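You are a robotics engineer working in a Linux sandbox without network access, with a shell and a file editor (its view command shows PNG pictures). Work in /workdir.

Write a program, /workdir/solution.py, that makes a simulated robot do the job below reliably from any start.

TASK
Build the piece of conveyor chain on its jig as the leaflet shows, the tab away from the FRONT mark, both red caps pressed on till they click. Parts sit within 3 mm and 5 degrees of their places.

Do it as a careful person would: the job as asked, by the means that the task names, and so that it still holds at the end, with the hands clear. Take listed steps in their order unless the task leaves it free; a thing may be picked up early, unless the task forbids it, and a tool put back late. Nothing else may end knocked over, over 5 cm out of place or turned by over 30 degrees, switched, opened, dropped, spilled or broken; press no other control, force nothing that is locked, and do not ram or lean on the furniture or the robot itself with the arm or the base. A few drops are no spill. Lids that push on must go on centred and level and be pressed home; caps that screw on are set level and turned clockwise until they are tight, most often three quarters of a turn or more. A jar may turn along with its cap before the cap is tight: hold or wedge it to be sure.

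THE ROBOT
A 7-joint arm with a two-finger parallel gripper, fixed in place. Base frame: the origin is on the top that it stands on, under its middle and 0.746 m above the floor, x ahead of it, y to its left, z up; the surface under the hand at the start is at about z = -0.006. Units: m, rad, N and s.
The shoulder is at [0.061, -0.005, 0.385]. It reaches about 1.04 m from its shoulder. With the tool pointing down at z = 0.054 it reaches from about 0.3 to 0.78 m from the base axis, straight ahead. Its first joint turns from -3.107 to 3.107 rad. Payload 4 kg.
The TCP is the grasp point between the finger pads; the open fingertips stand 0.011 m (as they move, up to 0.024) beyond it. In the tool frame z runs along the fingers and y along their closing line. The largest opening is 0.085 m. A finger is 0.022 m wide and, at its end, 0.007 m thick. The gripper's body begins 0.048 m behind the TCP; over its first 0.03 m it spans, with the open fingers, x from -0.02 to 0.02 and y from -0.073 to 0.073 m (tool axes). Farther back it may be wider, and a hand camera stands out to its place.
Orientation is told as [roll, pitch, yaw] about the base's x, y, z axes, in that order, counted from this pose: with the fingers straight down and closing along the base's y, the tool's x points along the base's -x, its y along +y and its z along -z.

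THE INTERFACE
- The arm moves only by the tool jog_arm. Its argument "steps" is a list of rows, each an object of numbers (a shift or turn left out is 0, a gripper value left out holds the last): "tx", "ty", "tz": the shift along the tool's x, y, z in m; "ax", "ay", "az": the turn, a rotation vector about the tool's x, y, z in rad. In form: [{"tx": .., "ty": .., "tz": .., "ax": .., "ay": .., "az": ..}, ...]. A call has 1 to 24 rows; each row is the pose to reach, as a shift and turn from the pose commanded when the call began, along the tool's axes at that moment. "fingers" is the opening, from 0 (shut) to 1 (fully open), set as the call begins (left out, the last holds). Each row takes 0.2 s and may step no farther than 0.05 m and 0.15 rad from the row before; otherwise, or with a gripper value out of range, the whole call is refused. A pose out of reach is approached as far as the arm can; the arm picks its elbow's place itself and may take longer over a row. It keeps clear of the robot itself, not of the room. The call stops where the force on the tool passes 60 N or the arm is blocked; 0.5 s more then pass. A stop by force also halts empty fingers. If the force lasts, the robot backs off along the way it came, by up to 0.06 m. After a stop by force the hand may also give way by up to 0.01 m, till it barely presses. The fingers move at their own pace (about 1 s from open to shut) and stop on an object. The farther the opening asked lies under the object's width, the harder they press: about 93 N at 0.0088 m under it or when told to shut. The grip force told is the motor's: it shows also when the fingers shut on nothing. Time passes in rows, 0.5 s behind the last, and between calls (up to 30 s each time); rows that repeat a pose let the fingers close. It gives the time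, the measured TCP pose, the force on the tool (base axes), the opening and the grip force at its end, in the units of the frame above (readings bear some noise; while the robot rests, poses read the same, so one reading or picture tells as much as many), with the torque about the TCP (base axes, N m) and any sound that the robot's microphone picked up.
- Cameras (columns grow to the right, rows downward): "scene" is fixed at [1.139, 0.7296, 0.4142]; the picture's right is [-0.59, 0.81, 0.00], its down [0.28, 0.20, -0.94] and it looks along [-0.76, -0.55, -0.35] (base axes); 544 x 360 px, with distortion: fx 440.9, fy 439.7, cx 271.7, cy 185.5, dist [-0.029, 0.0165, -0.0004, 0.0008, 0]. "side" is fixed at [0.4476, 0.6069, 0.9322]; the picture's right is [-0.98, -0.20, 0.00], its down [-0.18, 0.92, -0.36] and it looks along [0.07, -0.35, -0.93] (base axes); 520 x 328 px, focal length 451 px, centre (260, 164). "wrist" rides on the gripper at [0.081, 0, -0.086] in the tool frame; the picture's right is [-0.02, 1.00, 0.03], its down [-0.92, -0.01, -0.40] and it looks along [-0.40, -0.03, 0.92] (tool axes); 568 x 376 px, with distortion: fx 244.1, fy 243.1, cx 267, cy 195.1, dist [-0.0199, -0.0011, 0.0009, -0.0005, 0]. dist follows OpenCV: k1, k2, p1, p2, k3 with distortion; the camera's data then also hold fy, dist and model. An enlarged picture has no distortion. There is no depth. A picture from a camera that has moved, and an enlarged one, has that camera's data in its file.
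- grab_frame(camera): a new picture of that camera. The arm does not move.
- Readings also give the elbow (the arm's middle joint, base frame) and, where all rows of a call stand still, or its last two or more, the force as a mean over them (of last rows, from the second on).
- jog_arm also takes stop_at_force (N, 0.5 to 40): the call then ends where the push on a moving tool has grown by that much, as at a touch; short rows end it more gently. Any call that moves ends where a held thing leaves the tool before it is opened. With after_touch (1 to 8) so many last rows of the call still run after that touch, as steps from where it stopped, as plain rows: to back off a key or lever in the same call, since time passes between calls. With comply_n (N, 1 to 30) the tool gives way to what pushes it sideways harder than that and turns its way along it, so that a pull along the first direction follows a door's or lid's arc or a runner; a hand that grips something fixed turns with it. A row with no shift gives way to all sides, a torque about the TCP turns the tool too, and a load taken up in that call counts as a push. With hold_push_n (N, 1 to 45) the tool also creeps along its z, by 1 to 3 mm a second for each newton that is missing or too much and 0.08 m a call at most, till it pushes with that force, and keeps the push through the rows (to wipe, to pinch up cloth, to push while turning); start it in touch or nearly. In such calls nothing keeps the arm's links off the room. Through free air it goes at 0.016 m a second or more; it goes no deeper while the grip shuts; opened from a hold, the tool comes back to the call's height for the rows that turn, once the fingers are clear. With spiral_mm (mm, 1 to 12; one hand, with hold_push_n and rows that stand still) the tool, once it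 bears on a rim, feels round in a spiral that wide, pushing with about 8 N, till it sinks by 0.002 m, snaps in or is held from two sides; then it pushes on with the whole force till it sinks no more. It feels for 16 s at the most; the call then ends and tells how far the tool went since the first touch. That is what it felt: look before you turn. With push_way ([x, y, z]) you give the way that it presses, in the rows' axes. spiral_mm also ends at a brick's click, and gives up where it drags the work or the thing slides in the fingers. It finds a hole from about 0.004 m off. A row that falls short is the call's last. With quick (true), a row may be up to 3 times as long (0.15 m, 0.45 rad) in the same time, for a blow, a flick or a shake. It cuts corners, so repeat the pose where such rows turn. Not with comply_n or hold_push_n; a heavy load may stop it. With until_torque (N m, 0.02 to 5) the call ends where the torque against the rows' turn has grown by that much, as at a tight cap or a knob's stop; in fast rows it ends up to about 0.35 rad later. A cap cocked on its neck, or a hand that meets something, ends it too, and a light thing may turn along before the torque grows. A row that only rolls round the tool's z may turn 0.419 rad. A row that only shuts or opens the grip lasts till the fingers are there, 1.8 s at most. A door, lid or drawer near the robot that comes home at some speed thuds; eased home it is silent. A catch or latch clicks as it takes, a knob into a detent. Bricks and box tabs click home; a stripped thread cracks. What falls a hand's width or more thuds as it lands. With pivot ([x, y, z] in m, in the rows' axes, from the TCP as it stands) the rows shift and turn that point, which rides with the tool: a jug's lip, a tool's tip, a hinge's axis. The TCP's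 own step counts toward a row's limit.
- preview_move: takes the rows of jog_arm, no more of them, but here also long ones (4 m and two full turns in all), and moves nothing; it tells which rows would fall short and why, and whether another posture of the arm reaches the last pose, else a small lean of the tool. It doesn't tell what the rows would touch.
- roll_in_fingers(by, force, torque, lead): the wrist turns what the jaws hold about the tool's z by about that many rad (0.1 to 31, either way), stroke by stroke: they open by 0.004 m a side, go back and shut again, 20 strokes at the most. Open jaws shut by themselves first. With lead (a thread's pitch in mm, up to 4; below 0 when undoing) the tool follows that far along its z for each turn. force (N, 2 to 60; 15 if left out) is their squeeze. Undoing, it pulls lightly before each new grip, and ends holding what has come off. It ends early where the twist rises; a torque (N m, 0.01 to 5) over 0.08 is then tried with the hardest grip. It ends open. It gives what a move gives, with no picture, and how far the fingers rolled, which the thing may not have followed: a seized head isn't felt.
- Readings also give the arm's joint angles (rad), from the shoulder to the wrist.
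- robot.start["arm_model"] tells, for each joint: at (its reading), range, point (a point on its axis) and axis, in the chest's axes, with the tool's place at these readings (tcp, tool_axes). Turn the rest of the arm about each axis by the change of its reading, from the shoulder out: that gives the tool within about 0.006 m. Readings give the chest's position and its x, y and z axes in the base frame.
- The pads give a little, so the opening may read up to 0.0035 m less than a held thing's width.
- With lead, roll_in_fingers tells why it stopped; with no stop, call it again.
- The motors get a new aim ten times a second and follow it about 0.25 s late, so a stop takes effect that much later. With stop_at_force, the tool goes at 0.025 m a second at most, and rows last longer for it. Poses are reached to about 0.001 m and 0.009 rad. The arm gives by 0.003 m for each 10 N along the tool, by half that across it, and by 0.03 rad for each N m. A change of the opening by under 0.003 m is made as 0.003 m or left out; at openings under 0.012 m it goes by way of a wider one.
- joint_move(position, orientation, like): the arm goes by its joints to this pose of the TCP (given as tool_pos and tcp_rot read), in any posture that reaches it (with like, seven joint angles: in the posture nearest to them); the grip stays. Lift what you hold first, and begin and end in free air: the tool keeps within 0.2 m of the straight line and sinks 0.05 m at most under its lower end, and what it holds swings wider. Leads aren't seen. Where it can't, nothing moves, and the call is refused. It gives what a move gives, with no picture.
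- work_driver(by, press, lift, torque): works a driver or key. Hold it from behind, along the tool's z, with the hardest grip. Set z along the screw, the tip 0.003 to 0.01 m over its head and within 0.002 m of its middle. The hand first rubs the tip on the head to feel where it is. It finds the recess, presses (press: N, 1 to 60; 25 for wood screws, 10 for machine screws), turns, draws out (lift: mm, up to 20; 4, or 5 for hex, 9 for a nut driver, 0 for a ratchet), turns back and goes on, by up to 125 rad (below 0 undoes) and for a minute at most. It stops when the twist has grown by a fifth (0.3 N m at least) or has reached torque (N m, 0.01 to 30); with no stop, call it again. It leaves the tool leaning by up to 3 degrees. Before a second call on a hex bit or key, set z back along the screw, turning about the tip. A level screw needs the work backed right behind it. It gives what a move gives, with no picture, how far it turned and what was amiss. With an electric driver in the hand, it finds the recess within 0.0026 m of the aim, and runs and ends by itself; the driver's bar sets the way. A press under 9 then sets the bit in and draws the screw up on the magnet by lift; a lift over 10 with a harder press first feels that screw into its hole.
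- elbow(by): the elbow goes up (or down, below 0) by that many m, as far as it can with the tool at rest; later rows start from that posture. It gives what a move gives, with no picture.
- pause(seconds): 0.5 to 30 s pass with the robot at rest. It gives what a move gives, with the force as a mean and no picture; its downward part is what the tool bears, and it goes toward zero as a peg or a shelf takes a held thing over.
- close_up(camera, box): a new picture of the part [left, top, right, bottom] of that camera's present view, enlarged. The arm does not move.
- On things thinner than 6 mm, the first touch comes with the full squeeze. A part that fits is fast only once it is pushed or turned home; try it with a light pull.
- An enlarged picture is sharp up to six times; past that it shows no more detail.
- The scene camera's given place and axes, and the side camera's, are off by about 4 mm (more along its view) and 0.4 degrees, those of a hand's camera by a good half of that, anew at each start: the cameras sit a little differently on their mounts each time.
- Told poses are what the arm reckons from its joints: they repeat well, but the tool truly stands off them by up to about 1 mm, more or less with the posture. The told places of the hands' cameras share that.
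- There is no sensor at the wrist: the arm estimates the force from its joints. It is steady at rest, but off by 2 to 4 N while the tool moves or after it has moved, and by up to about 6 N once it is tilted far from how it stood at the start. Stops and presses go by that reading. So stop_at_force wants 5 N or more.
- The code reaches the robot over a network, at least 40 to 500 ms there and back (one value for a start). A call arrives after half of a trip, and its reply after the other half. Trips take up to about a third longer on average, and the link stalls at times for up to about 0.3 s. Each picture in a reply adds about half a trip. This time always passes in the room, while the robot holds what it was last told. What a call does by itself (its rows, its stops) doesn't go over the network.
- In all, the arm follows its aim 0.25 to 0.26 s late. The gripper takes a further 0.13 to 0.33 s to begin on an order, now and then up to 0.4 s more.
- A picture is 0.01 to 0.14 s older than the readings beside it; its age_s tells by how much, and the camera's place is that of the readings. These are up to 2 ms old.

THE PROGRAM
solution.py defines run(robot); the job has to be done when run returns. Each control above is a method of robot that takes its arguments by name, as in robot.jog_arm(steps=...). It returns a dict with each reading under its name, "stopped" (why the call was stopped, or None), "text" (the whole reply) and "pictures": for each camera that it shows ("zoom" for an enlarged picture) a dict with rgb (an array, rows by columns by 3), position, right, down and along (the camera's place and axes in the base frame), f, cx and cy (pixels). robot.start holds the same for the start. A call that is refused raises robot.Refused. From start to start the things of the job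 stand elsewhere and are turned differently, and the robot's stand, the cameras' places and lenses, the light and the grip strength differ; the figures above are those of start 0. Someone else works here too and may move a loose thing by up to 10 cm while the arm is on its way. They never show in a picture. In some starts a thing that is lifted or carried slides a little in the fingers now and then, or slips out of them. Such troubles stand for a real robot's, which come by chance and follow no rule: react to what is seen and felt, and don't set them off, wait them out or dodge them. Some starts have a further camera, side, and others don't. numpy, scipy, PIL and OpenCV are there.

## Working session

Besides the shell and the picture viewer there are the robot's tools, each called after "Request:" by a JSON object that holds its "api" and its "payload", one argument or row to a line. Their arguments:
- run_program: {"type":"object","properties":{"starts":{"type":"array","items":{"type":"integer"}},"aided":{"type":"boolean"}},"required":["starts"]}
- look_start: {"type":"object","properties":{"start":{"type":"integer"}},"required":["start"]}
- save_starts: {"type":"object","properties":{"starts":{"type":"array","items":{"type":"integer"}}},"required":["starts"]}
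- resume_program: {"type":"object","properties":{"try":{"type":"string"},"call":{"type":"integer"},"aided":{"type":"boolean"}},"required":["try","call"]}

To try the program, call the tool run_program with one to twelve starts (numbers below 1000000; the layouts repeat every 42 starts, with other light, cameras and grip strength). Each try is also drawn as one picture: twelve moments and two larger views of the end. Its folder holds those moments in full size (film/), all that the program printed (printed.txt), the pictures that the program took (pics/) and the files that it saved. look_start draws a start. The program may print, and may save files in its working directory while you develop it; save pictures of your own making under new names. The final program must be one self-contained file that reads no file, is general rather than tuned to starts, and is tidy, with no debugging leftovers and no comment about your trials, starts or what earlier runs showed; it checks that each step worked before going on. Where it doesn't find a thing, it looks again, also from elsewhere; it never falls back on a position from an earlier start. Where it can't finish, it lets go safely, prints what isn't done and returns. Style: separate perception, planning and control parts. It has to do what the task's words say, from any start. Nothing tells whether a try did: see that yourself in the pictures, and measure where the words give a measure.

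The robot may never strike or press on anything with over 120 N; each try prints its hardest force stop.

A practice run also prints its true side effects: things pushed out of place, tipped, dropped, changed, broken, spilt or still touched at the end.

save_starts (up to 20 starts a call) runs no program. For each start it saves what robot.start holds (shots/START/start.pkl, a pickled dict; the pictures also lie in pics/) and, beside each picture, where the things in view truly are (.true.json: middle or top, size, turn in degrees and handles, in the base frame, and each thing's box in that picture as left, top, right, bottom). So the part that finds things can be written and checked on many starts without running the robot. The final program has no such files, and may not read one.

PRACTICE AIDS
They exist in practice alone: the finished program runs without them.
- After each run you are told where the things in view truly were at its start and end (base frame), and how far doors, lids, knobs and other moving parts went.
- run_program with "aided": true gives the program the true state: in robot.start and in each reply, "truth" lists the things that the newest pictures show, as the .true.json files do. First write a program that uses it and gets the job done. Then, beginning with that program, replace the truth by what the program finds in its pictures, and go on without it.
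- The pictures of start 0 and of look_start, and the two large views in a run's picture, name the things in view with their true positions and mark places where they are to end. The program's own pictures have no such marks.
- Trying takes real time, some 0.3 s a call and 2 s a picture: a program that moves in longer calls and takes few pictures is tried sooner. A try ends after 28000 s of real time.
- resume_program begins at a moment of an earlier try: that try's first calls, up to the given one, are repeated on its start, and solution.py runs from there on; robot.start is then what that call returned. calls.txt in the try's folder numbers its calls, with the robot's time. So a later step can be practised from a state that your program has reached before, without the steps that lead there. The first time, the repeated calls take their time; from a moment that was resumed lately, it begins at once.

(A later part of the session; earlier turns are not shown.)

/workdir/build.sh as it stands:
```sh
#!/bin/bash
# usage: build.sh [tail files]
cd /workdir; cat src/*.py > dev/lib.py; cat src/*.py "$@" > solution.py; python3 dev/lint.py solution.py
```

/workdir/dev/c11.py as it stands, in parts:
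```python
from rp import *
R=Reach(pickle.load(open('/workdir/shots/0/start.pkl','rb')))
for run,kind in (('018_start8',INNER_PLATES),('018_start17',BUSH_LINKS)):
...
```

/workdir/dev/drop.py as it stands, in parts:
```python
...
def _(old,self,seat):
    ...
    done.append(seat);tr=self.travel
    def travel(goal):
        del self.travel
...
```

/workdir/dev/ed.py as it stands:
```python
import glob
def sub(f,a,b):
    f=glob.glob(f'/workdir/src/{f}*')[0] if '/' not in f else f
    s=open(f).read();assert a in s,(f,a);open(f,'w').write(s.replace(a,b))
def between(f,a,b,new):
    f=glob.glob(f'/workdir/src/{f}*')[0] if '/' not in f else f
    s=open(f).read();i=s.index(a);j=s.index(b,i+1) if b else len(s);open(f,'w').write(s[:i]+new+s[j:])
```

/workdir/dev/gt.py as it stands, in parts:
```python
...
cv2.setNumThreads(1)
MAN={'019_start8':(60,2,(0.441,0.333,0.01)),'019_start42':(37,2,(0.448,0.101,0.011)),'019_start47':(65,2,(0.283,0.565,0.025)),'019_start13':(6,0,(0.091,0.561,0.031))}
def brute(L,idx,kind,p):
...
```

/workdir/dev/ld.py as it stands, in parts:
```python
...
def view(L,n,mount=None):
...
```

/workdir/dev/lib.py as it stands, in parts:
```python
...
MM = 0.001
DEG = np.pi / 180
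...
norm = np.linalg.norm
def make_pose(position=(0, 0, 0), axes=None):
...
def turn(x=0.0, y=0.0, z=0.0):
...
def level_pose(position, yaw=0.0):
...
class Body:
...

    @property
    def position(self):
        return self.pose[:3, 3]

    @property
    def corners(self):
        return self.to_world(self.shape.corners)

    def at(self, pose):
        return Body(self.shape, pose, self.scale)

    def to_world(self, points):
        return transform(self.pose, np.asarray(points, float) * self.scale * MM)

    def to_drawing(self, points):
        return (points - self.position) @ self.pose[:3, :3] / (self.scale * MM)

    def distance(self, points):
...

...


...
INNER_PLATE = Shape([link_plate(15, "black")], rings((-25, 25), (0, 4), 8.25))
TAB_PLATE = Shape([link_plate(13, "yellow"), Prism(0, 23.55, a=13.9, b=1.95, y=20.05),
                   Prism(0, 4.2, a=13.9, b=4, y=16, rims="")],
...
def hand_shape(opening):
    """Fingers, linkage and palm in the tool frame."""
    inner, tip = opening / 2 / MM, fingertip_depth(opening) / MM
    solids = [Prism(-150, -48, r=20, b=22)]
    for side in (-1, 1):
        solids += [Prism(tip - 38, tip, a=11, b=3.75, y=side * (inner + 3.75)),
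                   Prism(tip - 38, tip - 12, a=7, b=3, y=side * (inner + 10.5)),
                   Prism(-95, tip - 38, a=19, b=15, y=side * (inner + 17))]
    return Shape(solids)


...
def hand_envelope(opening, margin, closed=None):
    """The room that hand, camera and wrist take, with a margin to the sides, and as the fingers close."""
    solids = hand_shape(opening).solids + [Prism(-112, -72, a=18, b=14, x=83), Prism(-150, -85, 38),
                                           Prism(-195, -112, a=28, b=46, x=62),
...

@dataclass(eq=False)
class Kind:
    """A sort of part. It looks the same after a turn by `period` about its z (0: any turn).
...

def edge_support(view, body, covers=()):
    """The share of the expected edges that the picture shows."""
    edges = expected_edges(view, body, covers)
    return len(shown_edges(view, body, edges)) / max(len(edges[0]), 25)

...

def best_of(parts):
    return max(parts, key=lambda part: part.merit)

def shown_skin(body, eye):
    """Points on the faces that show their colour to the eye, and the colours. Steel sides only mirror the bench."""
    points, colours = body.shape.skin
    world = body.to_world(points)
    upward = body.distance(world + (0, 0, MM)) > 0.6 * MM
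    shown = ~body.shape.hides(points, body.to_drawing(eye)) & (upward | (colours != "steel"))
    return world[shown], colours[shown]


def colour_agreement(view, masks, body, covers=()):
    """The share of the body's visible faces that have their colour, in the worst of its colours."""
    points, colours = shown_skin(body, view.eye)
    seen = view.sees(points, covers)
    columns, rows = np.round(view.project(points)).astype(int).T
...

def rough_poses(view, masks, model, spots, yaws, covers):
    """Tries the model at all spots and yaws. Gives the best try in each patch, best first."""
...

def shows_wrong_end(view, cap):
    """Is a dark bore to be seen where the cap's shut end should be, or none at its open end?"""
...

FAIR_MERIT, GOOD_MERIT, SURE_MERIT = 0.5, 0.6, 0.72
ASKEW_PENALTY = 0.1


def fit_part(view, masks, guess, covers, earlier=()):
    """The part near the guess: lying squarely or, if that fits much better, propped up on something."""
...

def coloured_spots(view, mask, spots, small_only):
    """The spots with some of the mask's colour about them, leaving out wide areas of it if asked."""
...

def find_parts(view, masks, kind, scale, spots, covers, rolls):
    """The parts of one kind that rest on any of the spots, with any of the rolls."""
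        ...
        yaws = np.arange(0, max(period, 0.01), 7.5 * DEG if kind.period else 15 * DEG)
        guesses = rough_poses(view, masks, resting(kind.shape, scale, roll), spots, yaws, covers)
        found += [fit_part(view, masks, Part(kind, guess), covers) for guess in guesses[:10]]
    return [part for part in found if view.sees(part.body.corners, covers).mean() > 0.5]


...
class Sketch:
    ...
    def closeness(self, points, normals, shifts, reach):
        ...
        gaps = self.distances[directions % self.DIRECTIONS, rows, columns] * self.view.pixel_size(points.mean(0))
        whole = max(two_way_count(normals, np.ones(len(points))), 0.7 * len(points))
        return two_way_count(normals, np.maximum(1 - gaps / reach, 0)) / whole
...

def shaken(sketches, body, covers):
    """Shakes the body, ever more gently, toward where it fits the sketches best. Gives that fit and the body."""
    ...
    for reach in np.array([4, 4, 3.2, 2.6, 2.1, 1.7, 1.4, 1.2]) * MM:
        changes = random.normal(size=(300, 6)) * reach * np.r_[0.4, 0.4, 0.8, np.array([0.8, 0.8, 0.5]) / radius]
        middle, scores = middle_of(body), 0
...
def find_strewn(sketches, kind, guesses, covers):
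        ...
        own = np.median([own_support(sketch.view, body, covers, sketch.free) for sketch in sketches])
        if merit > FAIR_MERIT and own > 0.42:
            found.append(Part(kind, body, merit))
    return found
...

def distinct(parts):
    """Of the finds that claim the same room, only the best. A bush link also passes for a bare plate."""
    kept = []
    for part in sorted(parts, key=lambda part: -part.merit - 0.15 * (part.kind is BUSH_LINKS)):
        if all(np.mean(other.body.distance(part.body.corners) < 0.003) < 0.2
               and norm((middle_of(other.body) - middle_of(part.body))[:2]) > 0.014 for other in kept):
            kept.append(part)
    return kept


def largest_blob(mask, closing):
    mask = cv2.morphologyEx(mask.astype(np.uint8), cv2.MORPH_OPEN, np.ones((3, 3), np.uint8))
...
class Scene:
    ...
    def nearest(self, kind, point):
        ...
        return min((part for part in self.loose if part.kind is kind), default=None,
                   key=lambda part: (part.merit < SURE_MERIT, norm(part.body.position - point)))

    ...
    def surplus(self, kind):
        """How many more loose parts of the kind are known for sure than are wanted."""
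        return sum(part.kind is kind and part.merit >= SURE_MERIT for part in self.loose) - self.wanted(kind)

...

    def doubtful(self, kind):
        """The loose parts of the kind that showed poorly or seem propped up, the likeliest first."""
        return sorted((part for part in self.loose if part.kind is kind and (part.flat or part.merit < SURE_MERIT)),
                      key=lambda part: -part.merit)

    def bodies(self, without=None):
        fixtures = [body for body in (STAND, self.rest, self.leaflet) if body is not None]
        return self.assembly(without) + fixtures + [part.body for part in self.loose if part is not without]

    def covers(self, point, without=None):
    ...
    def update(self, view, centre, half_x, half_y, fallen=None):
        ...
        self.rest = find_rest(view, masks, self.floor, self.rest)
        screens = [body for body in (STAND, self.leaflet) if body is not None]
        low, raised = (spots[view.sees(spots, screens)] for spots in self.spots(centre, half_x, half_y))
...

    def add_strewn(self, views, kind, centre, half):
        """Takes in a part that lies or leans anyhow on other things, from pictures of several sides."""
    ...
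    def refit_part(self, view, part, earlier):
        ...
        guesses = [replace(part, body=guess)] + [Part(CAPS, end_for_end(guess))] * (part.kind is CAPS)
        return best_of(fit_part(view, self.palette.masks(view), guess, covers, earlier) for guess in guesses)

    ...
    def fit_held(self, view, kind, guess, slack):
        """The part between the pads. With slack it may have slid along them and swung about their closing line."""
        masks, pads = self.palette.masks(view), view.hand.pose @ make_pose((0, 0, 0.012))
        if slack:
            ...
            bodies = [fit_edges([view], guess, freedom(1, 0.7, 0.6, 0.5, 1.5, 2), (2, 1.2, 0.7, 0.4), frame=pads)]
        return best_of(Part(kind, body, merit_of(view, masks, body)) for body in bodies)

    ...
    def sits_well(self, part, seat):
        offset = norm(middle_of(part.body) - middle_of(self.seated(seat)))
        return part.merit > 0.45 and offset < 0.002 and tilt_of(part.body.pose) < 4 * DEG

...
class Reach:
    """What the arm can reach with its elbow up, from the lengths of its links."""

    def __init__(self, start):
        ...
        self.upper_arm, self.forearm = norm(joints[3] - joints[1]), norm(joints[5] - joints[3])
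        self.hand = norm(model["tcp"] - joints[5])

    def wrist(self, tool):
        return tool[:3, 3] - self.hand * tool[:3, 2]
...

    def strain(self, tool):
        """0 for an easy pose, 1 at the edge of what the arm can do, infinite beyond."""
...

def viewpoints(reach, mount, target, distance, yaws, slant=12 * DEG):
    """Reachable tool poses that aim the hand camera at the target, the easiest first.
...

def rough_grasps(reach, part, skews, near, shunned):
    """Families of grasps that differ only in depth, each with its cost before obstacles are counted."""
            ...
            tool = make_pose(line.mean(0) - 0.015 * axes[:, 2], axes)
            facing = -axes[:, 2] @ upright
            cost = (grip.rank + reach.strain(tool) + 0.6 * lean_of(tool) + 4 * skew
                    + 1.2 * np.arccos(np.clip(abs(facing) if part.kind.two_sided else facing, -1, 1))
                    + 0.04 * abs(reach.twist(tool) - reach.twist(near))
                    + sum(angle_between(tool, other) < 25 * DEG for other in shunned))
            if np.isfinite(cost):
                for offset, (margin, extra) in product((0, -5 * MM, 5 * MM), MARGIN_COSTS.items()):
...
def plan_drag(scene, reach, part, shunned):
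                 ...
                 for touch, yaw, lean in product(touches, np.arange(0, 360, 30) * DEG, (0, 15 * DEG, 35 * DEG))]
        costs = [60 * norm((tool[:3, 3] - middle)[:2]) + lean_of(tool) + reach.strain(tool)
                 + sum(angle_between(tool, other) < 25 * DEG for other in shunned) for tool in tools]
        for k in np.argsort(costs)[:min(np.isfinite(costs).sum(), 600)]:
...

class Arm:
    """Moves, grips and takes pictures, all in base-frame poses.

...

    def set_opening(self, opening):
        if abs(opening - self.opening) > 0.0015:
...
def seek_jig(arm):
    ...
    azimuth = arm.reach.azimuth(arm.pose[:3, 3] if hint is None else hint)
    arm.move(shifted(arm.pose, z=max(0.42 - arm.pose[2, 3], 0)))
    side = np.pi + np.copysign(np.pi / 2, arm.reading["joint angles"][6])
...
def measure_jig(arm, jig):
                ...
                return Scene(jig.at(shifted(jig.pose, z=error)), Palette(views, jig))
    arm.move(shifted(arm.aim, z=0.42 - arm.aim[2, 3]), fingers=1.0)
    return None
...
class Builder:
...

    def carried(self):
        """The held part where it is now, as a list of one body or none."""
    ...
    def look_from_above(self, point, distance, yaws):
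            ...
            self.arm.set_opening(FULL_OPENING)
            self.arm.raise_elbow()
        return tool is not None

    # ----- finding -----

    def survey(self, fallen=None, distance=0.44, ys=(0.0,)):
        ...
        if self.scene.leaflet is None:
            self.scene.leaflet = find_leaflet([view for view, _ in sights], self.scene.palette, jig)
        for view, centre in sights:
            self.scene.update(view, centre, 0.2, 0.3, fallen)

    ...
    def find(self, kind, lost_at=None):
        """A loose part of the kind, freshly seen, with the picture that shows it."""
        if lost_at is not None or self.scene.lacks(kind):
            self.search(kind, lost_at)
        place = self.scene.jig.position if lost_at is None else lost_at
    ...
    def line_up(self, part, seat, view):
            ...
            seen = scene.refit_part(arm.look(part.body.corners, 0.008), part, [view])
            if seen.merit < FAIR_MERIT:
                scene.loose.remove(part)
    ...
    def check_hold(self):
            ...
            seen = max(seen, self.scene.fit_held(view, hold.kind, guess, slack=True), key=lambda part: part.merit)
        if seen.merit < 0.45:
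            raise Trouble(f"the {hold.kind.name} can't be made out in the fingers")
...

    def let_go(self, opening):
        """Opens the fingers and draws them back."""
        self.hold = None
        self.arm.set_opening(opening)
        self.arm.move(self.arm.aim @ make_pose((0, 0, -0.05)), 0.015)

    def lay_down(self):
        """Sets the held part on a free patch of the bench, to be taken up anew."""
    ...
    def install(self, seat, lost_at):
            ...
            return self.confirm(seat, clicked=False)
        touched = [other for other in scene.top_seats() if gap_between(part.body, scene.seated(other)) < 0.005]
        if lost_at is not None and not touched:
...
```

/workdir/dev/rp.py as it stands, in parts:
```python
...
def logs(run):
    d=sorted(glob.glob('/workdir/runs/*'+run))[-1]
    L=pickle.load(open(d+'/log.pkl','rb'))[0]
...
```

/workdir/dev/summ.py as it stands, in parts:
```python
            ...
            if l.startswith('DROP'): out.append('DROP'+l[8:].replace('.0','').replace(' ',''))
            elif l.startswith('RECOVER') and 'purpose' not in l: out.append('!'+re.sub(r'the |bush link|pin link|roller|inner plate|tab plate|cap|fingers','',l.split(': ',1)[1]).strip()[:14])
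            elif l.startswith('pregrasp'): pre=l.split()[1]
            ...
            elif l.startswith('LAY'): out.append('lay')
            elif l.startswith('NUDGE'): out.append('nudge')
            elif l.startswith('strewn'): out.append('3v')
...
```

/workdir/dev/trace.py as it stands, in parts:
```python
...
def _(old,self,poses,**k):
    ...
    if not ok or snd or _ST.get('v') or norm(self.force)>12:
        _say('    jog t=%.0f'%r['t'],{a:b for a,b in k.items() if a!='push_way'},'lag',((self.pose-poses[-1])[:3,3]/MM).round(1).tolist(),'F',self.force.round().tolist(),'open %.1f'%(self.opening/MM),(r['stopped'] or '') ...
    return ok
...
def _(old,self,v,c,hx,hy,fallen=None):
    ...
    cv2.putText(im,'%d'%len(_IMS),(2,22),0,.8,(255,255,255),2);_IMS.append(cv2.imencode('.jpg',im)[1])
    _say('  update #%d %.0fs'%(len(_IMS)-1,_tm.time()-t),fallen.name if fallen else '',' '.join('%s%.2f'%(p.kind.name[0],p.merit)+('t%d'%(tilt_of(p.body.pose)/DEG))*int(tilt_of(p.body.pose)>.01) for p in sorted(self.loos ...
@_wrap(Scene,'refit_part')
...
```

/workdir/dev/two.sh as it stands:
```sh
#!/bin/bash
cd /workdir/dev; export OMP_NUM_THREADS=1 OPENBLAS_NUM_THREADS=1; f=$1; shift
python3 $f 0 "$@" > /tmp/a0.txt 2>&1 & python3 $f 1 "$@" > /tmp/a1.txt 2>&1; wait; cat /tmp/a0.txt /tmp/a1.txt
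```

View /workdir/pics/a.png

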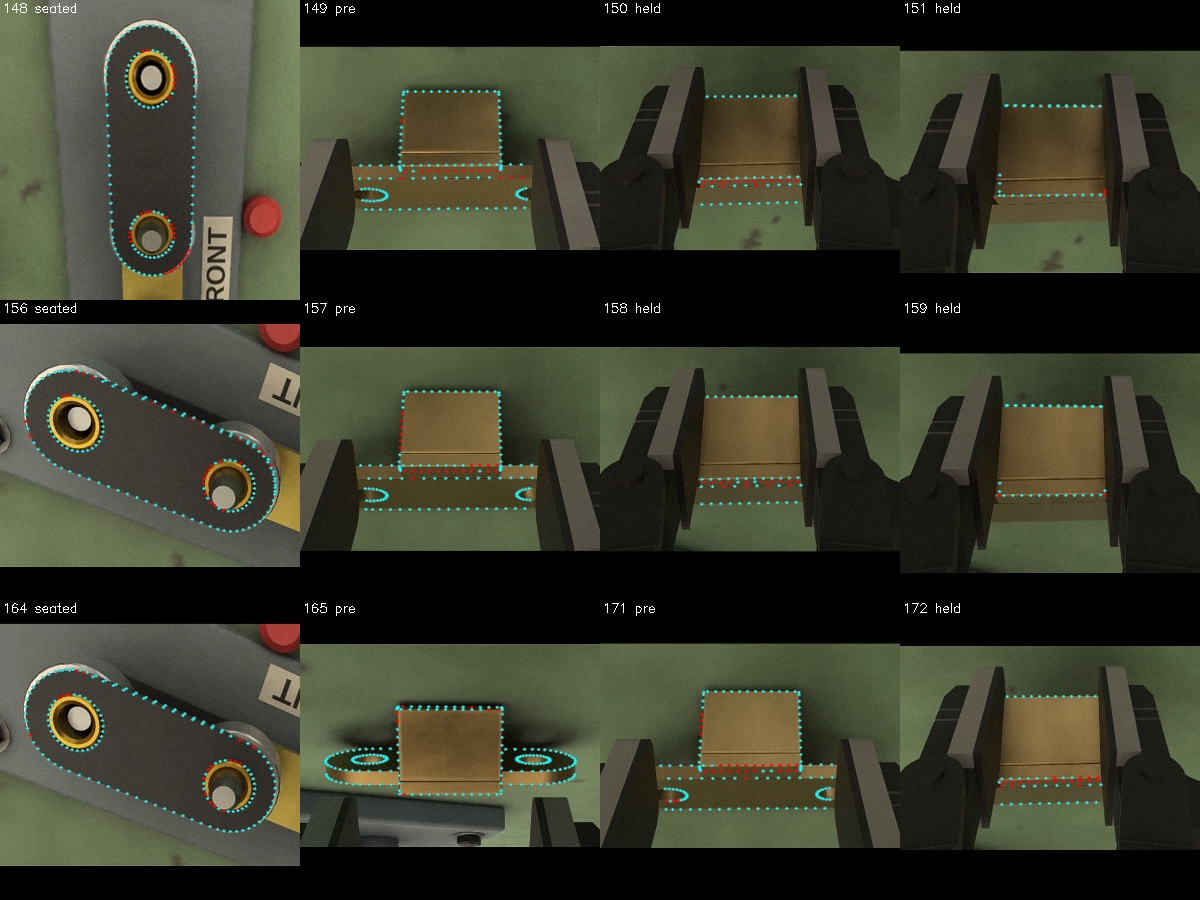

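```bash
cd /workdir && cat > /tmp/e5.py <<'EOF'
import sys;sys.path.insert(0,'/workdir/dev')
from ed import *
# hand and forearm
between('20','    solids = hand_shape(opening).solids + [','    grown =','''    inner, tip = opening / 2 / MM, fingertip_depth(opening) / MM
    linkage = [Prism(-95, tip - 58, a=11, b=max(inner + 32, 66)), Prism(-95, tip - 48, a=11, b=min(inner + 40, 74))]
    camera = [Prism(-112, -72, a=18, b=14, x=83), Prism(-195, -112, a=28, b=46, x=62)]
    wrist = [Prism(-150, -85, 38), *[Prism(z - 70, z, 50) for z in (-150, -220, -290)]]
    solids = hand_shape(opening).solids + linkage + camera + wrist
''')
sub('50','''        self.hand = norm(model["tcp"] - joints[5])
''','''        self.hand = norm(model["tcp"] - joints[5])
        self.obstacle = None
''')
sub('50','''"""What the arm can reach with its elbow up, from the lengths of its links."""''','''"""What the arm can reach with its elbow up and its forearm clear of the one tall obstacle."""''')
between('50','    def strain(','def viewpoints(','''    def forearm_gap(self, tool):
        """The room round the forearm's axis, with the elbow up or swung into line with the tool."""
        wrist, ends = self.wrist(tool), np.array([self.elbow(tool) - self.wrist(tool), -self.forearm * tool[:3, 2]])
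        return self.obstacle.distance(wrist + np.linspace(0, 1, 6)[:, None, None] * ends).min()

    def strain(self, tool):
        """0 for an easy pose, 1 at the edge of what the arm can do, infinite beyond."""
        wrist, twist = self.wrist(tool), abs(self.twist(tool))
        length, longest = norm(wrist - self.shoulder), self.upper_arm + self.forearm
        if (not 0.26 < length < longest - 0.007 or unit(wrist - self.elbow(tool)) @ tool[:3, 2] < np.cos(1.9)
                or self.obstacle and self.forearm_gap(tool) < 0.06):
            return np.inf
        return max(0.0, (length - longest + 0.032) / 0.025, (0.30 - length) / 0.04, twist - 2.3, 10 * (twist - 2.8))


''')
sub('80','''self.scene.leaflet = find_leaflet([view for view, _ in sights], self.scene.palette, jig)
''','''self.scene.leaflet = find_leaflet([view for view, _ in sights], self.scene.palette, jig)
            self.arm.reach.obstacle = self.scene.leaflet
''')
sub('70','''    def set_opening(''','''    @property
    def contorted(self):
        """Has the upper arm or the forearm rolled far out of the arm's upright plane?"""
        return np.abs(self.reading["joint angles"][2:5:2]).max() > 1.3

    def straighten(self):
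        """Rises, and goes by the joints into a plain posture. Tells whether that worked."""
        self.move(shifted(self.pose, z=max(HIGH_LEVEL - self.pose[2, 3], 0)))
        azimuth = float(self.reach.azimuth(self.pose[:3, 3]))
        position = self.reach.shoulder * (1, 1, 0) + turn(z=azimuth) @ (0.5, 0, HIGH_LEVEL)
        moved = self.pose[2, 3] > 0.2 and self.call(self.robot.joint_move, position=position.tolist(),
                                                    orientation=[0.0, 0.0, wrap(azimuth + np.pi)],
                                                    like=[azimuth, 0.5, 0.0, 1.2, 0.0, 1.4, 0.0])
        self.aim, self.aim_weight = self.pose, 0
        return moved

    def set_opening(''')
sub('70','''class Arm:
''','''HIGH_LEVEL = 0.42


class Arm:
''')
sub('80','max(0.42 - arm.pose[2, 3], 0)','max(HIGH_LEVEL - arm.pose[2, 3], 0)')
sub('80','z=0.42 - arm.aim[2, 3]','z=HIGH_LEVEL - arm.aim[2, 3]')
between('80','    def travel(','    def carried(','''    def follow_route(self, goal):
        load = [Body(hand_envelope(round(self.arm.opening, 3), 0.0), np.eye(4))]
        load += [self.hold.body] if self.hold else []
        route = plan_route(Room(self.scene), self.arm.path, self.arm.aim, goal, load)
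        return all(self.arm.move(pose) for pose in route)

    def travel(self, goal):
        """Goes to the goal over whatever is in the way. If the arm falls short, tries from a plain posture."""
        arm = self.arm
        return self.follow_route(goal) or not arm.reading["stopped"] and arm.straighten() and self.follow_route(goal)

''')
sub('80','''            self.arm.raise_elbow()
''','''            self.arm.raise_elbow()
            if self.arm.contorted and self.arm.straighten():
                self.travel(tool)
''')
between('80','    def let_go(','    def lay_down(','''    def let_go(self, opening):
        """Opens the fingers and draws them back the way they came: down with a part, else along the tool."""
        arm, held, self.hold = self.arm, self.hold, None
        arm.set_opening(opening)
        arm.move(shifted(arm.aim, z=0.05) if held else arm.aim @ make_pose((0, 0, -APPROACH)), 0.015)

''')
sub('80','gap_between(part.body, scene.seated(other)) < 0.005]','gap_between(part.body, scene.seated(other)) < 0.03]')
sub('80','touched','beside')
# grasp costs
sub('60','''            facing = -axes[:, 2] @ upright
            cost = (grip.rank + reach.strain(tool) + 0.6 * lean_of(tool) + 4 * skew
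                    + 1.2 * np.arccos(np.clip(abs(facing) if part.kind.two_sided else facing, -1, 1))
                    + 0.04 * abs(reach.twist(tool) - reach.twist(near))
                    + sum(angle_between(tool, other) < 25 * DEG for other in shunned))
''','''            facing = -axes[:, 2] @ upright
            later_lean = np.arccos(np.clip(abs(facing) if part.kind.two_sided else facing, -1, 1))
            cost = (grip.rank + reach.strain(tool) + 0.6 * lean_of(tool) + 4 * skew + aversion(tool, shunned)
                    + 1.2 * later_lean + 2.5 * max(later_lean - LEANS.max(), 0)
                    + 0.04 * abs(reach.twist(tool) - reach.twist(near)))
''')
sub('60','''def rough_grasps(''','''def aversion(tool, shunned):
    """The cost of a tool pose that is like some that have failed. After two failures it is ruled out."""
    failures = sum(norm(tool[:3, 3] - other[:3, 3]) < 0.04 and angle_between(tool, other) < 25 * DEG
                   for other in shunned)
    return failures if failures < 2 else np.inf


def rough_grasps(''')
sub('60','''        costs = [60 * norm((tool[:3, 3] - middle)[:2]) + lean_of(tool) + reach.strain(tool)
                 + sum(angle_between(tool, other) < 25 * DEG for other in shunned) for tool in tools]''','''        costs = [60 * norm((tool[:3, 3] - middle)[:2]) + lean_of(tool) + reach.strain(tool) + aversion(tool, shunned)
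                 for tool in tools]''')
# colours and merits
between('40','def shown_skin(','def colour_agreement(','''def shown_skin(body, eye):
    """Points on the faces that show their colour to the eye, and the colours.

    Faces that look downward, and the sides of steel, mirror the bench instead.
    """
    points, colours = body.shape.skin
    world = body.to_world(points)
    upward = body.distance(world + (0, 0, MM)) / MM > np.where(colours == "steel", 0.6, -0.25)
    shown = upward & ~body.shape.hides(points, body.to_drawing(eye))
    return world[shown], colours[shown]


''')
sub('20','Prism(0, 23.55, a=13.9, b=1.95, y=20.05)','Prism(0, 23.55, a=13.9, b=1.95, y=20.05, colour="yellow")')
sub('30','''def edge_support(view, body, covers=()):
    """The share of the expected edges that the picture shows."""
    edges = expected_edges(view, body, covers)
    return len(shown_edges(view, body, edges)) / max(len(edges[0]), 25)''','''def edge_support(view, body, covers=(), fewest=25):
    """The share of the expected edge points, or of the fewest that will do, that the picture shows."""
    edges = expected_edges(view, body, covers)
    return len(shown_edges(view, body, edges)) / max(len(edges[0]), fewest)''')
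sub('45','masks, pads = self.palette.masks(view), view.hand.pose @ make_pose((0, 0, 0.012))','pads, fewest = view.hand.pose @ make_pose((0, 0, 0.012)), max(0.9 * len(expected_edges(view, guess)[0]), 25)')
sub('45','best_of(Part(kind, body, merit_of(view, masks, body)) for body in bodies)','best_of(Part(kind, body, edge_support(view, body, fewest=fewest)) for body in bodies)')
sub('/workdir/dev/trace.py',"r['text'][:160] if 'short' in r['text'] else '')","[x[45:170] for x in r['text'].split('\\n') if 'short' in x]+[np.round(r['joint angles'],1).tolist()] if 'short' in r['text'] else '')")
open('/workdir/dev/trace.py','a').write('''
@_wrap(Arm,'straighten')
def _(old,self):
    j=np.round(self.reading['joint angles'],1).tolist();r=old(self);_say('  STRAIGHTEN',j,r);return r
''')
sub('/workdir/dev/summ.py',"            elif l.startswith('NUDGE')","            elif l.startswith('STRAI'): out.append('STR')\n            elif l.startswith('NUDGE')")
sub('/workdir/dev/summ.py',"'purpose' not in l","'purpose' not in l and 'laid down' not in l")
EOF
python3 /tmp/e5.py; ./build.sh dev/trace.py dev/drop.py; cat > dev/c20.py <<'EOF'
# regrasp planning for fallen parts
from rp import *
R=Reach(pickle.load(open('/workdir/shots/0/start.pkl','rb')));rng=np.random.default_rng(0)
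SS=[SC(logs(r)[5]) for r in('019_start46','019_start13','019_start8','019_start42')]
for kind,roll in [(k,r) for k in KINDS for r in k.lies[1:]][int(sys.argv[1])::2]:
    out=[];t=time.time()
    for S in SS*2:
        R.obstacle=S.leaflet
        while 1:
            p=S.jig.to_world((rng.uniform(-220,220),rng.uniform(-130,110),0));m=resting(kind.shape,S.jig.scale,roll);b=m.at(level_pose(p,rng.uniform(0,6.3))@m.pose)
            if min(gap_between(b,o) for o in S.bodies())>.01: break
        part=Part(kind,b,1);S.loose.append(part);near=make_pose(p+(0,0,.2),tool_axes(1.));seat=[s for s in SEATS if s.kind is kind][0];S.built=SEATS[:SEATS.index(seat)]
        g=plan_grasp(S,R,part,S.seated(seat),near);direct=g is not None
        g=g or plan_grasp(S,R,part,None,near,(),SKEWS);S.loose.remove(part)
        if g is None: out.append('NONE')
        elif direct: out.append('d%d'%(lean_of(g.tool)/DEG))
        else:
            T=plan_laying_down(S,R,kind,b.at(g.held),g.width,g.tool);out.append('%d>%s'%(lean_of(g.tool)/DEG,'X' if T is None else 't%d'%(tilt_of(T@g.held)/DEG)))
        S.built=[]
    print(kind.name,roll,*out,'%ds'%(time.time()-t),flush=True)
EOF
dev/two.sh c20.py
```

```text
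pin link 31.5 d10 d4 d30 d30 d30 d0 d30 d30 2s
pin link 180 60>t74 60>t66 60>t58 60>t74 60>t73 60>t74 60>t66 60>t66 119s
bush link 180 60>t66 52>t74 45>t74 60>t66 52>t66 61>t66 30>t88 60>t66 89s
tab plate -90 0>t45 0>t45 0>t28 0>t45 0>t45 0>t29 14>t90 0>t45 58s
cap 90 NONE 15>t24 19>t9 14>t30 24>t20 15>t33 15>t33 30>t14 28s
pin link 100.1 d60 10>t37 30>t16 30>t16 19>t19 d60 30>t16 d45 47s
bush link 106 d60 d60 17>t43 36>t7 d45 d61 d46 24>t19 27s
roller 90 d36 d60 d34 d45 d52 d30 d36 d36 3s
tab plate 147.8 36>t49 45>t49 52>t41 0>t94 0>t94 19>t66 4>t89 45>t41 24s
cap 180 36>t98 30>t104 52>t82 60>t74 36>t82 45>t74 36>t82 60>t74 116s
```

```bash
cd /workdir && cat > /tmp/e6.py <<'EOF'
import sys;sys.path.insert(0,'/workdir/dev')
from ed import *
sub('40','''FAIR_MERIT, GOOD_MERIT, SURE_MERIT = 0.5, 0.6, 0.72
ASKEW_PENALTY = 0.1


''','')
between('40','@dataclass(eq=False)\nclass Part:','def best_of(','''POOR_MERIT, FAIR_MERIT, SURE_MERIT = 0.45, 0.52, 0.72
ASKEW_PENALTY = 0.1


@dataclass(eq=False)
class Part:
    """A part as it was last seen, and how well the picture bore it out.

    If it seemed propped up on something, `flat` is where it would be if it lay squarely after all.
    It is `confirmed` once pictures from several sides agree on it.
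    """
    kind: Kind
    body: Body
    merit: float = 0.0
    flat: Body = None
    confirmed: bool = False

    @property
    def sure(self):
        """One picture is enough only for a part that shows well and stands upright."""
        return self.confirmed or bool(self.merit > SURE_MERIT and not self.flat and tilt_of(self.body.pose) < 2 * DEG)


''')
between('40','def rough_poses(','def shows_wrong_end(','''def rough_poses(sketch, model, spots, yaws, covers):
    """Tries the model at all spots and yaws. Gives the best try in each patch, best first."""
    patches = np.unique(np.floor(spots / (0.036, 0.036, 0.004)), axis=0, return_inverse=True)[1].ravel()
    tries = []
    for patch in range(patches.max() + 1):
        here = spots[patches == patch]
        middle, best = here.mean(0), (0.0, None)
        for yaw in yaws:
            body = model.at(level_pose(middle, yaw) @ model.pose)
            colour = colour_scores(sketch.view, sketch.masks, body, here - middle)
            shifts, colour = here[colour > 0.45] - middle, colour[colour > 0.45]
            if len(shifts):
                scores = sketch.closeness(*sketch.outline(body, 100, covers), shifts, 0.004) * (2 + colour) / 3
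                if scores.max() > best[0]:
                    best = scores.max(), body.at(shifted(body.pose, *shifts[scores.argmax()]))
        if best[0] > 0.42:
            tries.append(best)
    bodies = [body for _, body in sorted(tries, key=lambda entry: -entry[0])]
    return [body for k, body in enumerate(bodies)
            if all(norm(body.position - better.position) > 0.007 for better in bodies[:k])]


''')
between('40','def fit_part(','def coloured_spots(','''def fit_part(sketch, guess, covers, earlier=()):
    """The part near the guess: lying squarely or, if that fits much better, propped up on something."""
    view, masks = sketch.view, sketch.masks
    yaw = 8 if guess.kind.period or tilt_of(guess.body.pose) > 0.5 else 0

    def settled(start, reaches):
        body = fit_edges([view], start, freedom(4, 4, 0.6, yaw=yaw), reaches, covers, make_pose(middle_of(start)))
        return Part(guess.kind, body, merit_of(view, masks, body, covers))

    part = settled(guess.flat or guess.body, (3, 2, 1, 0.6))
    if part.merit < 0.8:
        _, start = shaken([sketch], guess.flat or guess.body, covers, LEVEL_SHAKE)
        part = best_of([part, settled(start, (1.2, 0.6))])
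    if part.merit > 0.88:
        return part
    start = guess.body if guess.flat else part.body
    askew = fit_edges([*earlier, view], start, freedom(6, 6, 10, 12, 12, yaw), (4, 3, 2.5, 2, 1.5), covers)
    askew = fit_edges([view], askew, freedom(2, 2, 2, 4, 4, yaw), (1, 0.6), covers)
    return best_of([part, Part(guess.kind, askew, merit_of(view, masks, askew, covers) - ASKEW_PENALTY, part.body)])


''')
sub('40','def find_parts(view, masks, kind,','def find_parts(sketch, kind,')
sub('40','rough_poses(view, masks, resting','rough_poses(sketch, resting')
sub('40','fit_part(view, masks, Part(kind, guess), covers)','fit_part(sketch, Part(kind, guess), covers)')
sub('40','return [part for part in found if view.sees(part.body.corners, covers).mean() > 0.5]','''return [part for part in found
            if part.merit > FAIR_MERIT and sketch.view.sees(part.body.corners, covers).mean() > 0.5]''')
sub('40','def shaken(sketches, body, covers):','LEVEL_SHAKE, FREE_SHAKE = (0.5, 0.5, 0, 0, 0, 0.5), (0.4, 0.4, 0.8, 0.8, 0.8, 0.5)\n\n\ndef shaken(sketches, body, covers, shake=FREE_SHAKE):')
sub('40','reach * np.r_[0.4, 0.4, 0.8, np.array([0.8, 0.8, 0.5]) / radius]','shake * reach / np.repeat((1, radius), 3)')
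sub('40','''        if merit > FAIR_MERIT and own > 0.42:
            found.append(Part(kind, body, merit))''','''        if merit > FAIR_MERIT and own > POOR_MERIT:
            found.append(Part(kind, body, merit, confirmed=True))''')
sub('40','''        whole = max(two_way_count(normals, np.ones(len(points))), 0.7 * len(points))''','''        whole = max(two_way_count(normals, np.ones(len(points))), 0.7 * len(points), 25)''')
between('40','def distinct(','def largest_blob(','''def distinct(parts):
    """Of the finds that claim the same room, only the best, best first. A bush link also passes for a bare plate."""
    kept = []
    for part in sorted(parts, key=lambda part: -part.merit - 0.15 * (part.kind is BUSH_LINKS) - 0.2 * part.confirmed):
        if all(np.mean(other.body.distance(part.body.corners) < 0.003) < 0.2
               and norm((middle_of(other.body) - middle_of(part.body))[:2]) > 0.014 for other in kept):
            kept.append(part)
    return kept


''')
sub('45','(part.merit < SURE_MERIT, norm','(not part.sure, norm')
sub('45','sum(part.kind is kind and part.merit >= SURE_MERIT for','sum(part.kind is kind and part.sure for')
between('45','    def doubtful(','    def bodies(','''    def doubtful(self, kind):
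        """The loose parts of the kind that aren't known for sure, the likeliest first."""
        return sorted((part for part in self.loose if part.kind is kind and not part.sure), key=lambda p: -p.merit)

''')
between('45','''        screens = [body for body in (STAND''','    def add_strewn(','''        sketch, screens = Sketch(view, masks, self.fixed()), [STAND] + [self.leaflet] * (self.leaflet is not None)
        low, raised = (spots[view.sees(spots, screens)] for spots in self.spots(centre, half_x, half_y))
        found = []
        for kind in filter(self.wanted, KINDS):
            grey, mask = kind.colour in ("black", "steel"), masks[kind.colour]
            if kind is fallen:
                spots = np.vstack([low, raised])
                spots, rolls = spots[near_colour(view, masks, kind, spots + (0, 0, 0.01))], kind.lies
            else:
                spots, rolls = coloured_spots(view, mask, np.vstack([low, raised]), grey), kind.lies[:1]
            found += find_parts(sketch, kind, self.jig.scale, spots, covers, rolls)
        self.loose = [part for known in self.loose if (part := self.seen_again(sketch, known, covers))]
        free, accepted = sketch.free, []
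        for part in distinct([part for part in self.loose + found if self.has_room(part.body)]):
            if part in self.loose or own_support(view, part.body, covers, free) > POOR_MERIT:
                free = free * unclaimed(view, [part.body])
                accepted.append(part)
        self.add(accepted)

    @staticmethod
    def seen_again(sketch, known, covers):
        """What is known of a loose part after this picture, or None if it is gone."""
        if sketch.view.sees(known.body.corners, covers).mean() < 0.9:
            return known
        part = fit_part(sketch, known, covers)
        if part.merit < POOR_MERIT:
            return None
        stayed = norm((part.flat or part.body).corners - known.body.corners, axis=1).max() < 0.002
        return known if stayed and (known.confirmed or known.merit > part.merit) else part

    def add(self, parts):
        """Adds finds to the loose parts. Doubtful ones go once there are enough sure ones."""
        self.loose = distinct([part for part in self.loose + parts if self.has_room(part.body)])
        self.loose = [part for part in self.loose if part.sure or self.lacks(part.kind)]

''')
sub('45','''[part.body for part in self.loose
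                                 if part.merit >= SURE_MERIT and self.surplus(part.kind) <= 0]''','[part.body for part in self.loose if part.sure and self.surplus(part.kind) <= 0]')
sub('45','''        return best_of(fit_part(view, self.palette.masks(view), guess, covers, earlier) for guess in guesses)''','''        sketch = Sketch(view, self.palette.masks(view), [])
        return best_of(fit_part(sketch, guess, covers, earlier) for guess in guesses)''')
sub('45','part.merit > 0.45','part.merit > POOR_MERIT')
sub('80','seen.merit < FAIR_MERIT','seen.merit < POOR_MERIT')
sub('80','seen.merit < 0.45','seen.merit < POOR_MERIT')
sub('80','GOOD_MERIT','FAIR_MERIT')
sub('80','''        if lost_at is not None or self.scene.lacks(kind):
''','''        if lost_at is None:
            self.clear_up_doubts(kind)
        if lost_at is not None or self.scene.lacks(kind):
''')
T='/workdir/dev/trace.py'
sub(T,"'%s%.2f'%(p.kind.name[0],p.merit)+","'%s%.2f'%(p.kind.name[0],p.merit)+'?'*(not p.sure)+")
EOF
python3 /tmp/e6.py; ./build.sh dev/trace.py dev/drop.py; cat > dev/c21.py <<'EOF'
# first survey replayed
from rp import *
cv2.setNumThreads(1)
runs=[r.split('/')[-1] for r in sorted(glob.glob('/workdir/runs/'+sys.argv[2]))]
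for r in runs[int(sys.argv[1])::2]:
    L=logs(r);S=SC(L[0]);t=time.time()
    for e in L[:4]:
        if e['what']=='update' and e['args'][1]==.2: S.update(V(e),*e['args'][:3])
    ref=SC(L[4]).loose
    print(r[1:].replace('_start','s'),sum(p.sure for p in S.loose),*['%s%d%s t%d'%(p.kind.name[0],99*p.merit,'?'*(not p.sure),tilt_of(p.body.pose)/DEG) for p in S.loose if not p.sure or all(norm(p.body.position-o.body.position)>.004 for o in ref)],'%ds'%(time.time()-t),end=' | ',flush=True)
EOF
dev/two.sh c21.py '01[569]_*'
```

```text
15s14 12 45s | 15s5 12 27s | 16s10 11 r89? t7 39s | 16s12 12 41s | 16s16 12 42s | 16s3 12 38s | 16s6 11 t88? t9 34s | 16s8 12 39s | 19s17 12 39s | 19s42 12 37s | 19s45 12 37s | 19s47 12 34s | 19s8 12 37s | 15s2 12 43s | 16s1 12 41s | 16s11 12 42s | 16s15 11 t82? t17 38s | 16s18 12 42s | 16s4 10 t78? t8 c69? t0 38s | 16s7 11 r86? t11 37s | 19s13 12 40s | 19s19 12 31s | 19s43 12 38s | 19s46 11 t82? t9 35s | 19s48 12 35s | 
```

```bash
cd /workdir; ls; ls dev; wc -l src/*; cat build.sh
```

```text
build.sh
dev
pics
runs
shots
solution.py
src
start0
at.py
base.py
c1.py
c10.py
c11.py
c12.py
c13.py
c14.py
c15.py
c16.py
c17.py
c18.py
c19.py
c2.py
c20.py
c21.py
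c3.py
c4.py
c5.py
c6.py
c7.py
c8.py
c9.py
collect.py
d1.py
d2.py
d3.py
d4.py
d5.py
d6.py
d7.py
dims.py
drop.py
ed.py
geom_old.py
gt.py
ins.py
ld.py
lib.py
lint.py
mont.py
probe.py
rp.py
servo.py
show.py
state.py
summ.py
t1.py
t2.py
t3.py
t4.py
t5.py
t6.py
trace.py
truth.py
two.sh
   251 src/10_geom.py
    79 src/20_shapes.py
    76 src/25_kinds.py
   299 src/30_view.py
    37 src/35_calib.py
   381 src/40_parts.py
   177 src/45_scene.py
    75 src/50_reach.py
   224 src/60_plan.py
   190 src/70_arm.py
   449 src/80_build.py
  2238 total
#!/bin/bash
# usage: build.sh [tail files]
cd /workdir; cat src/*.py > dev/lib.py; cat src/*.py "$@" > solution.py; python3 dev/lint.py solution.py
```

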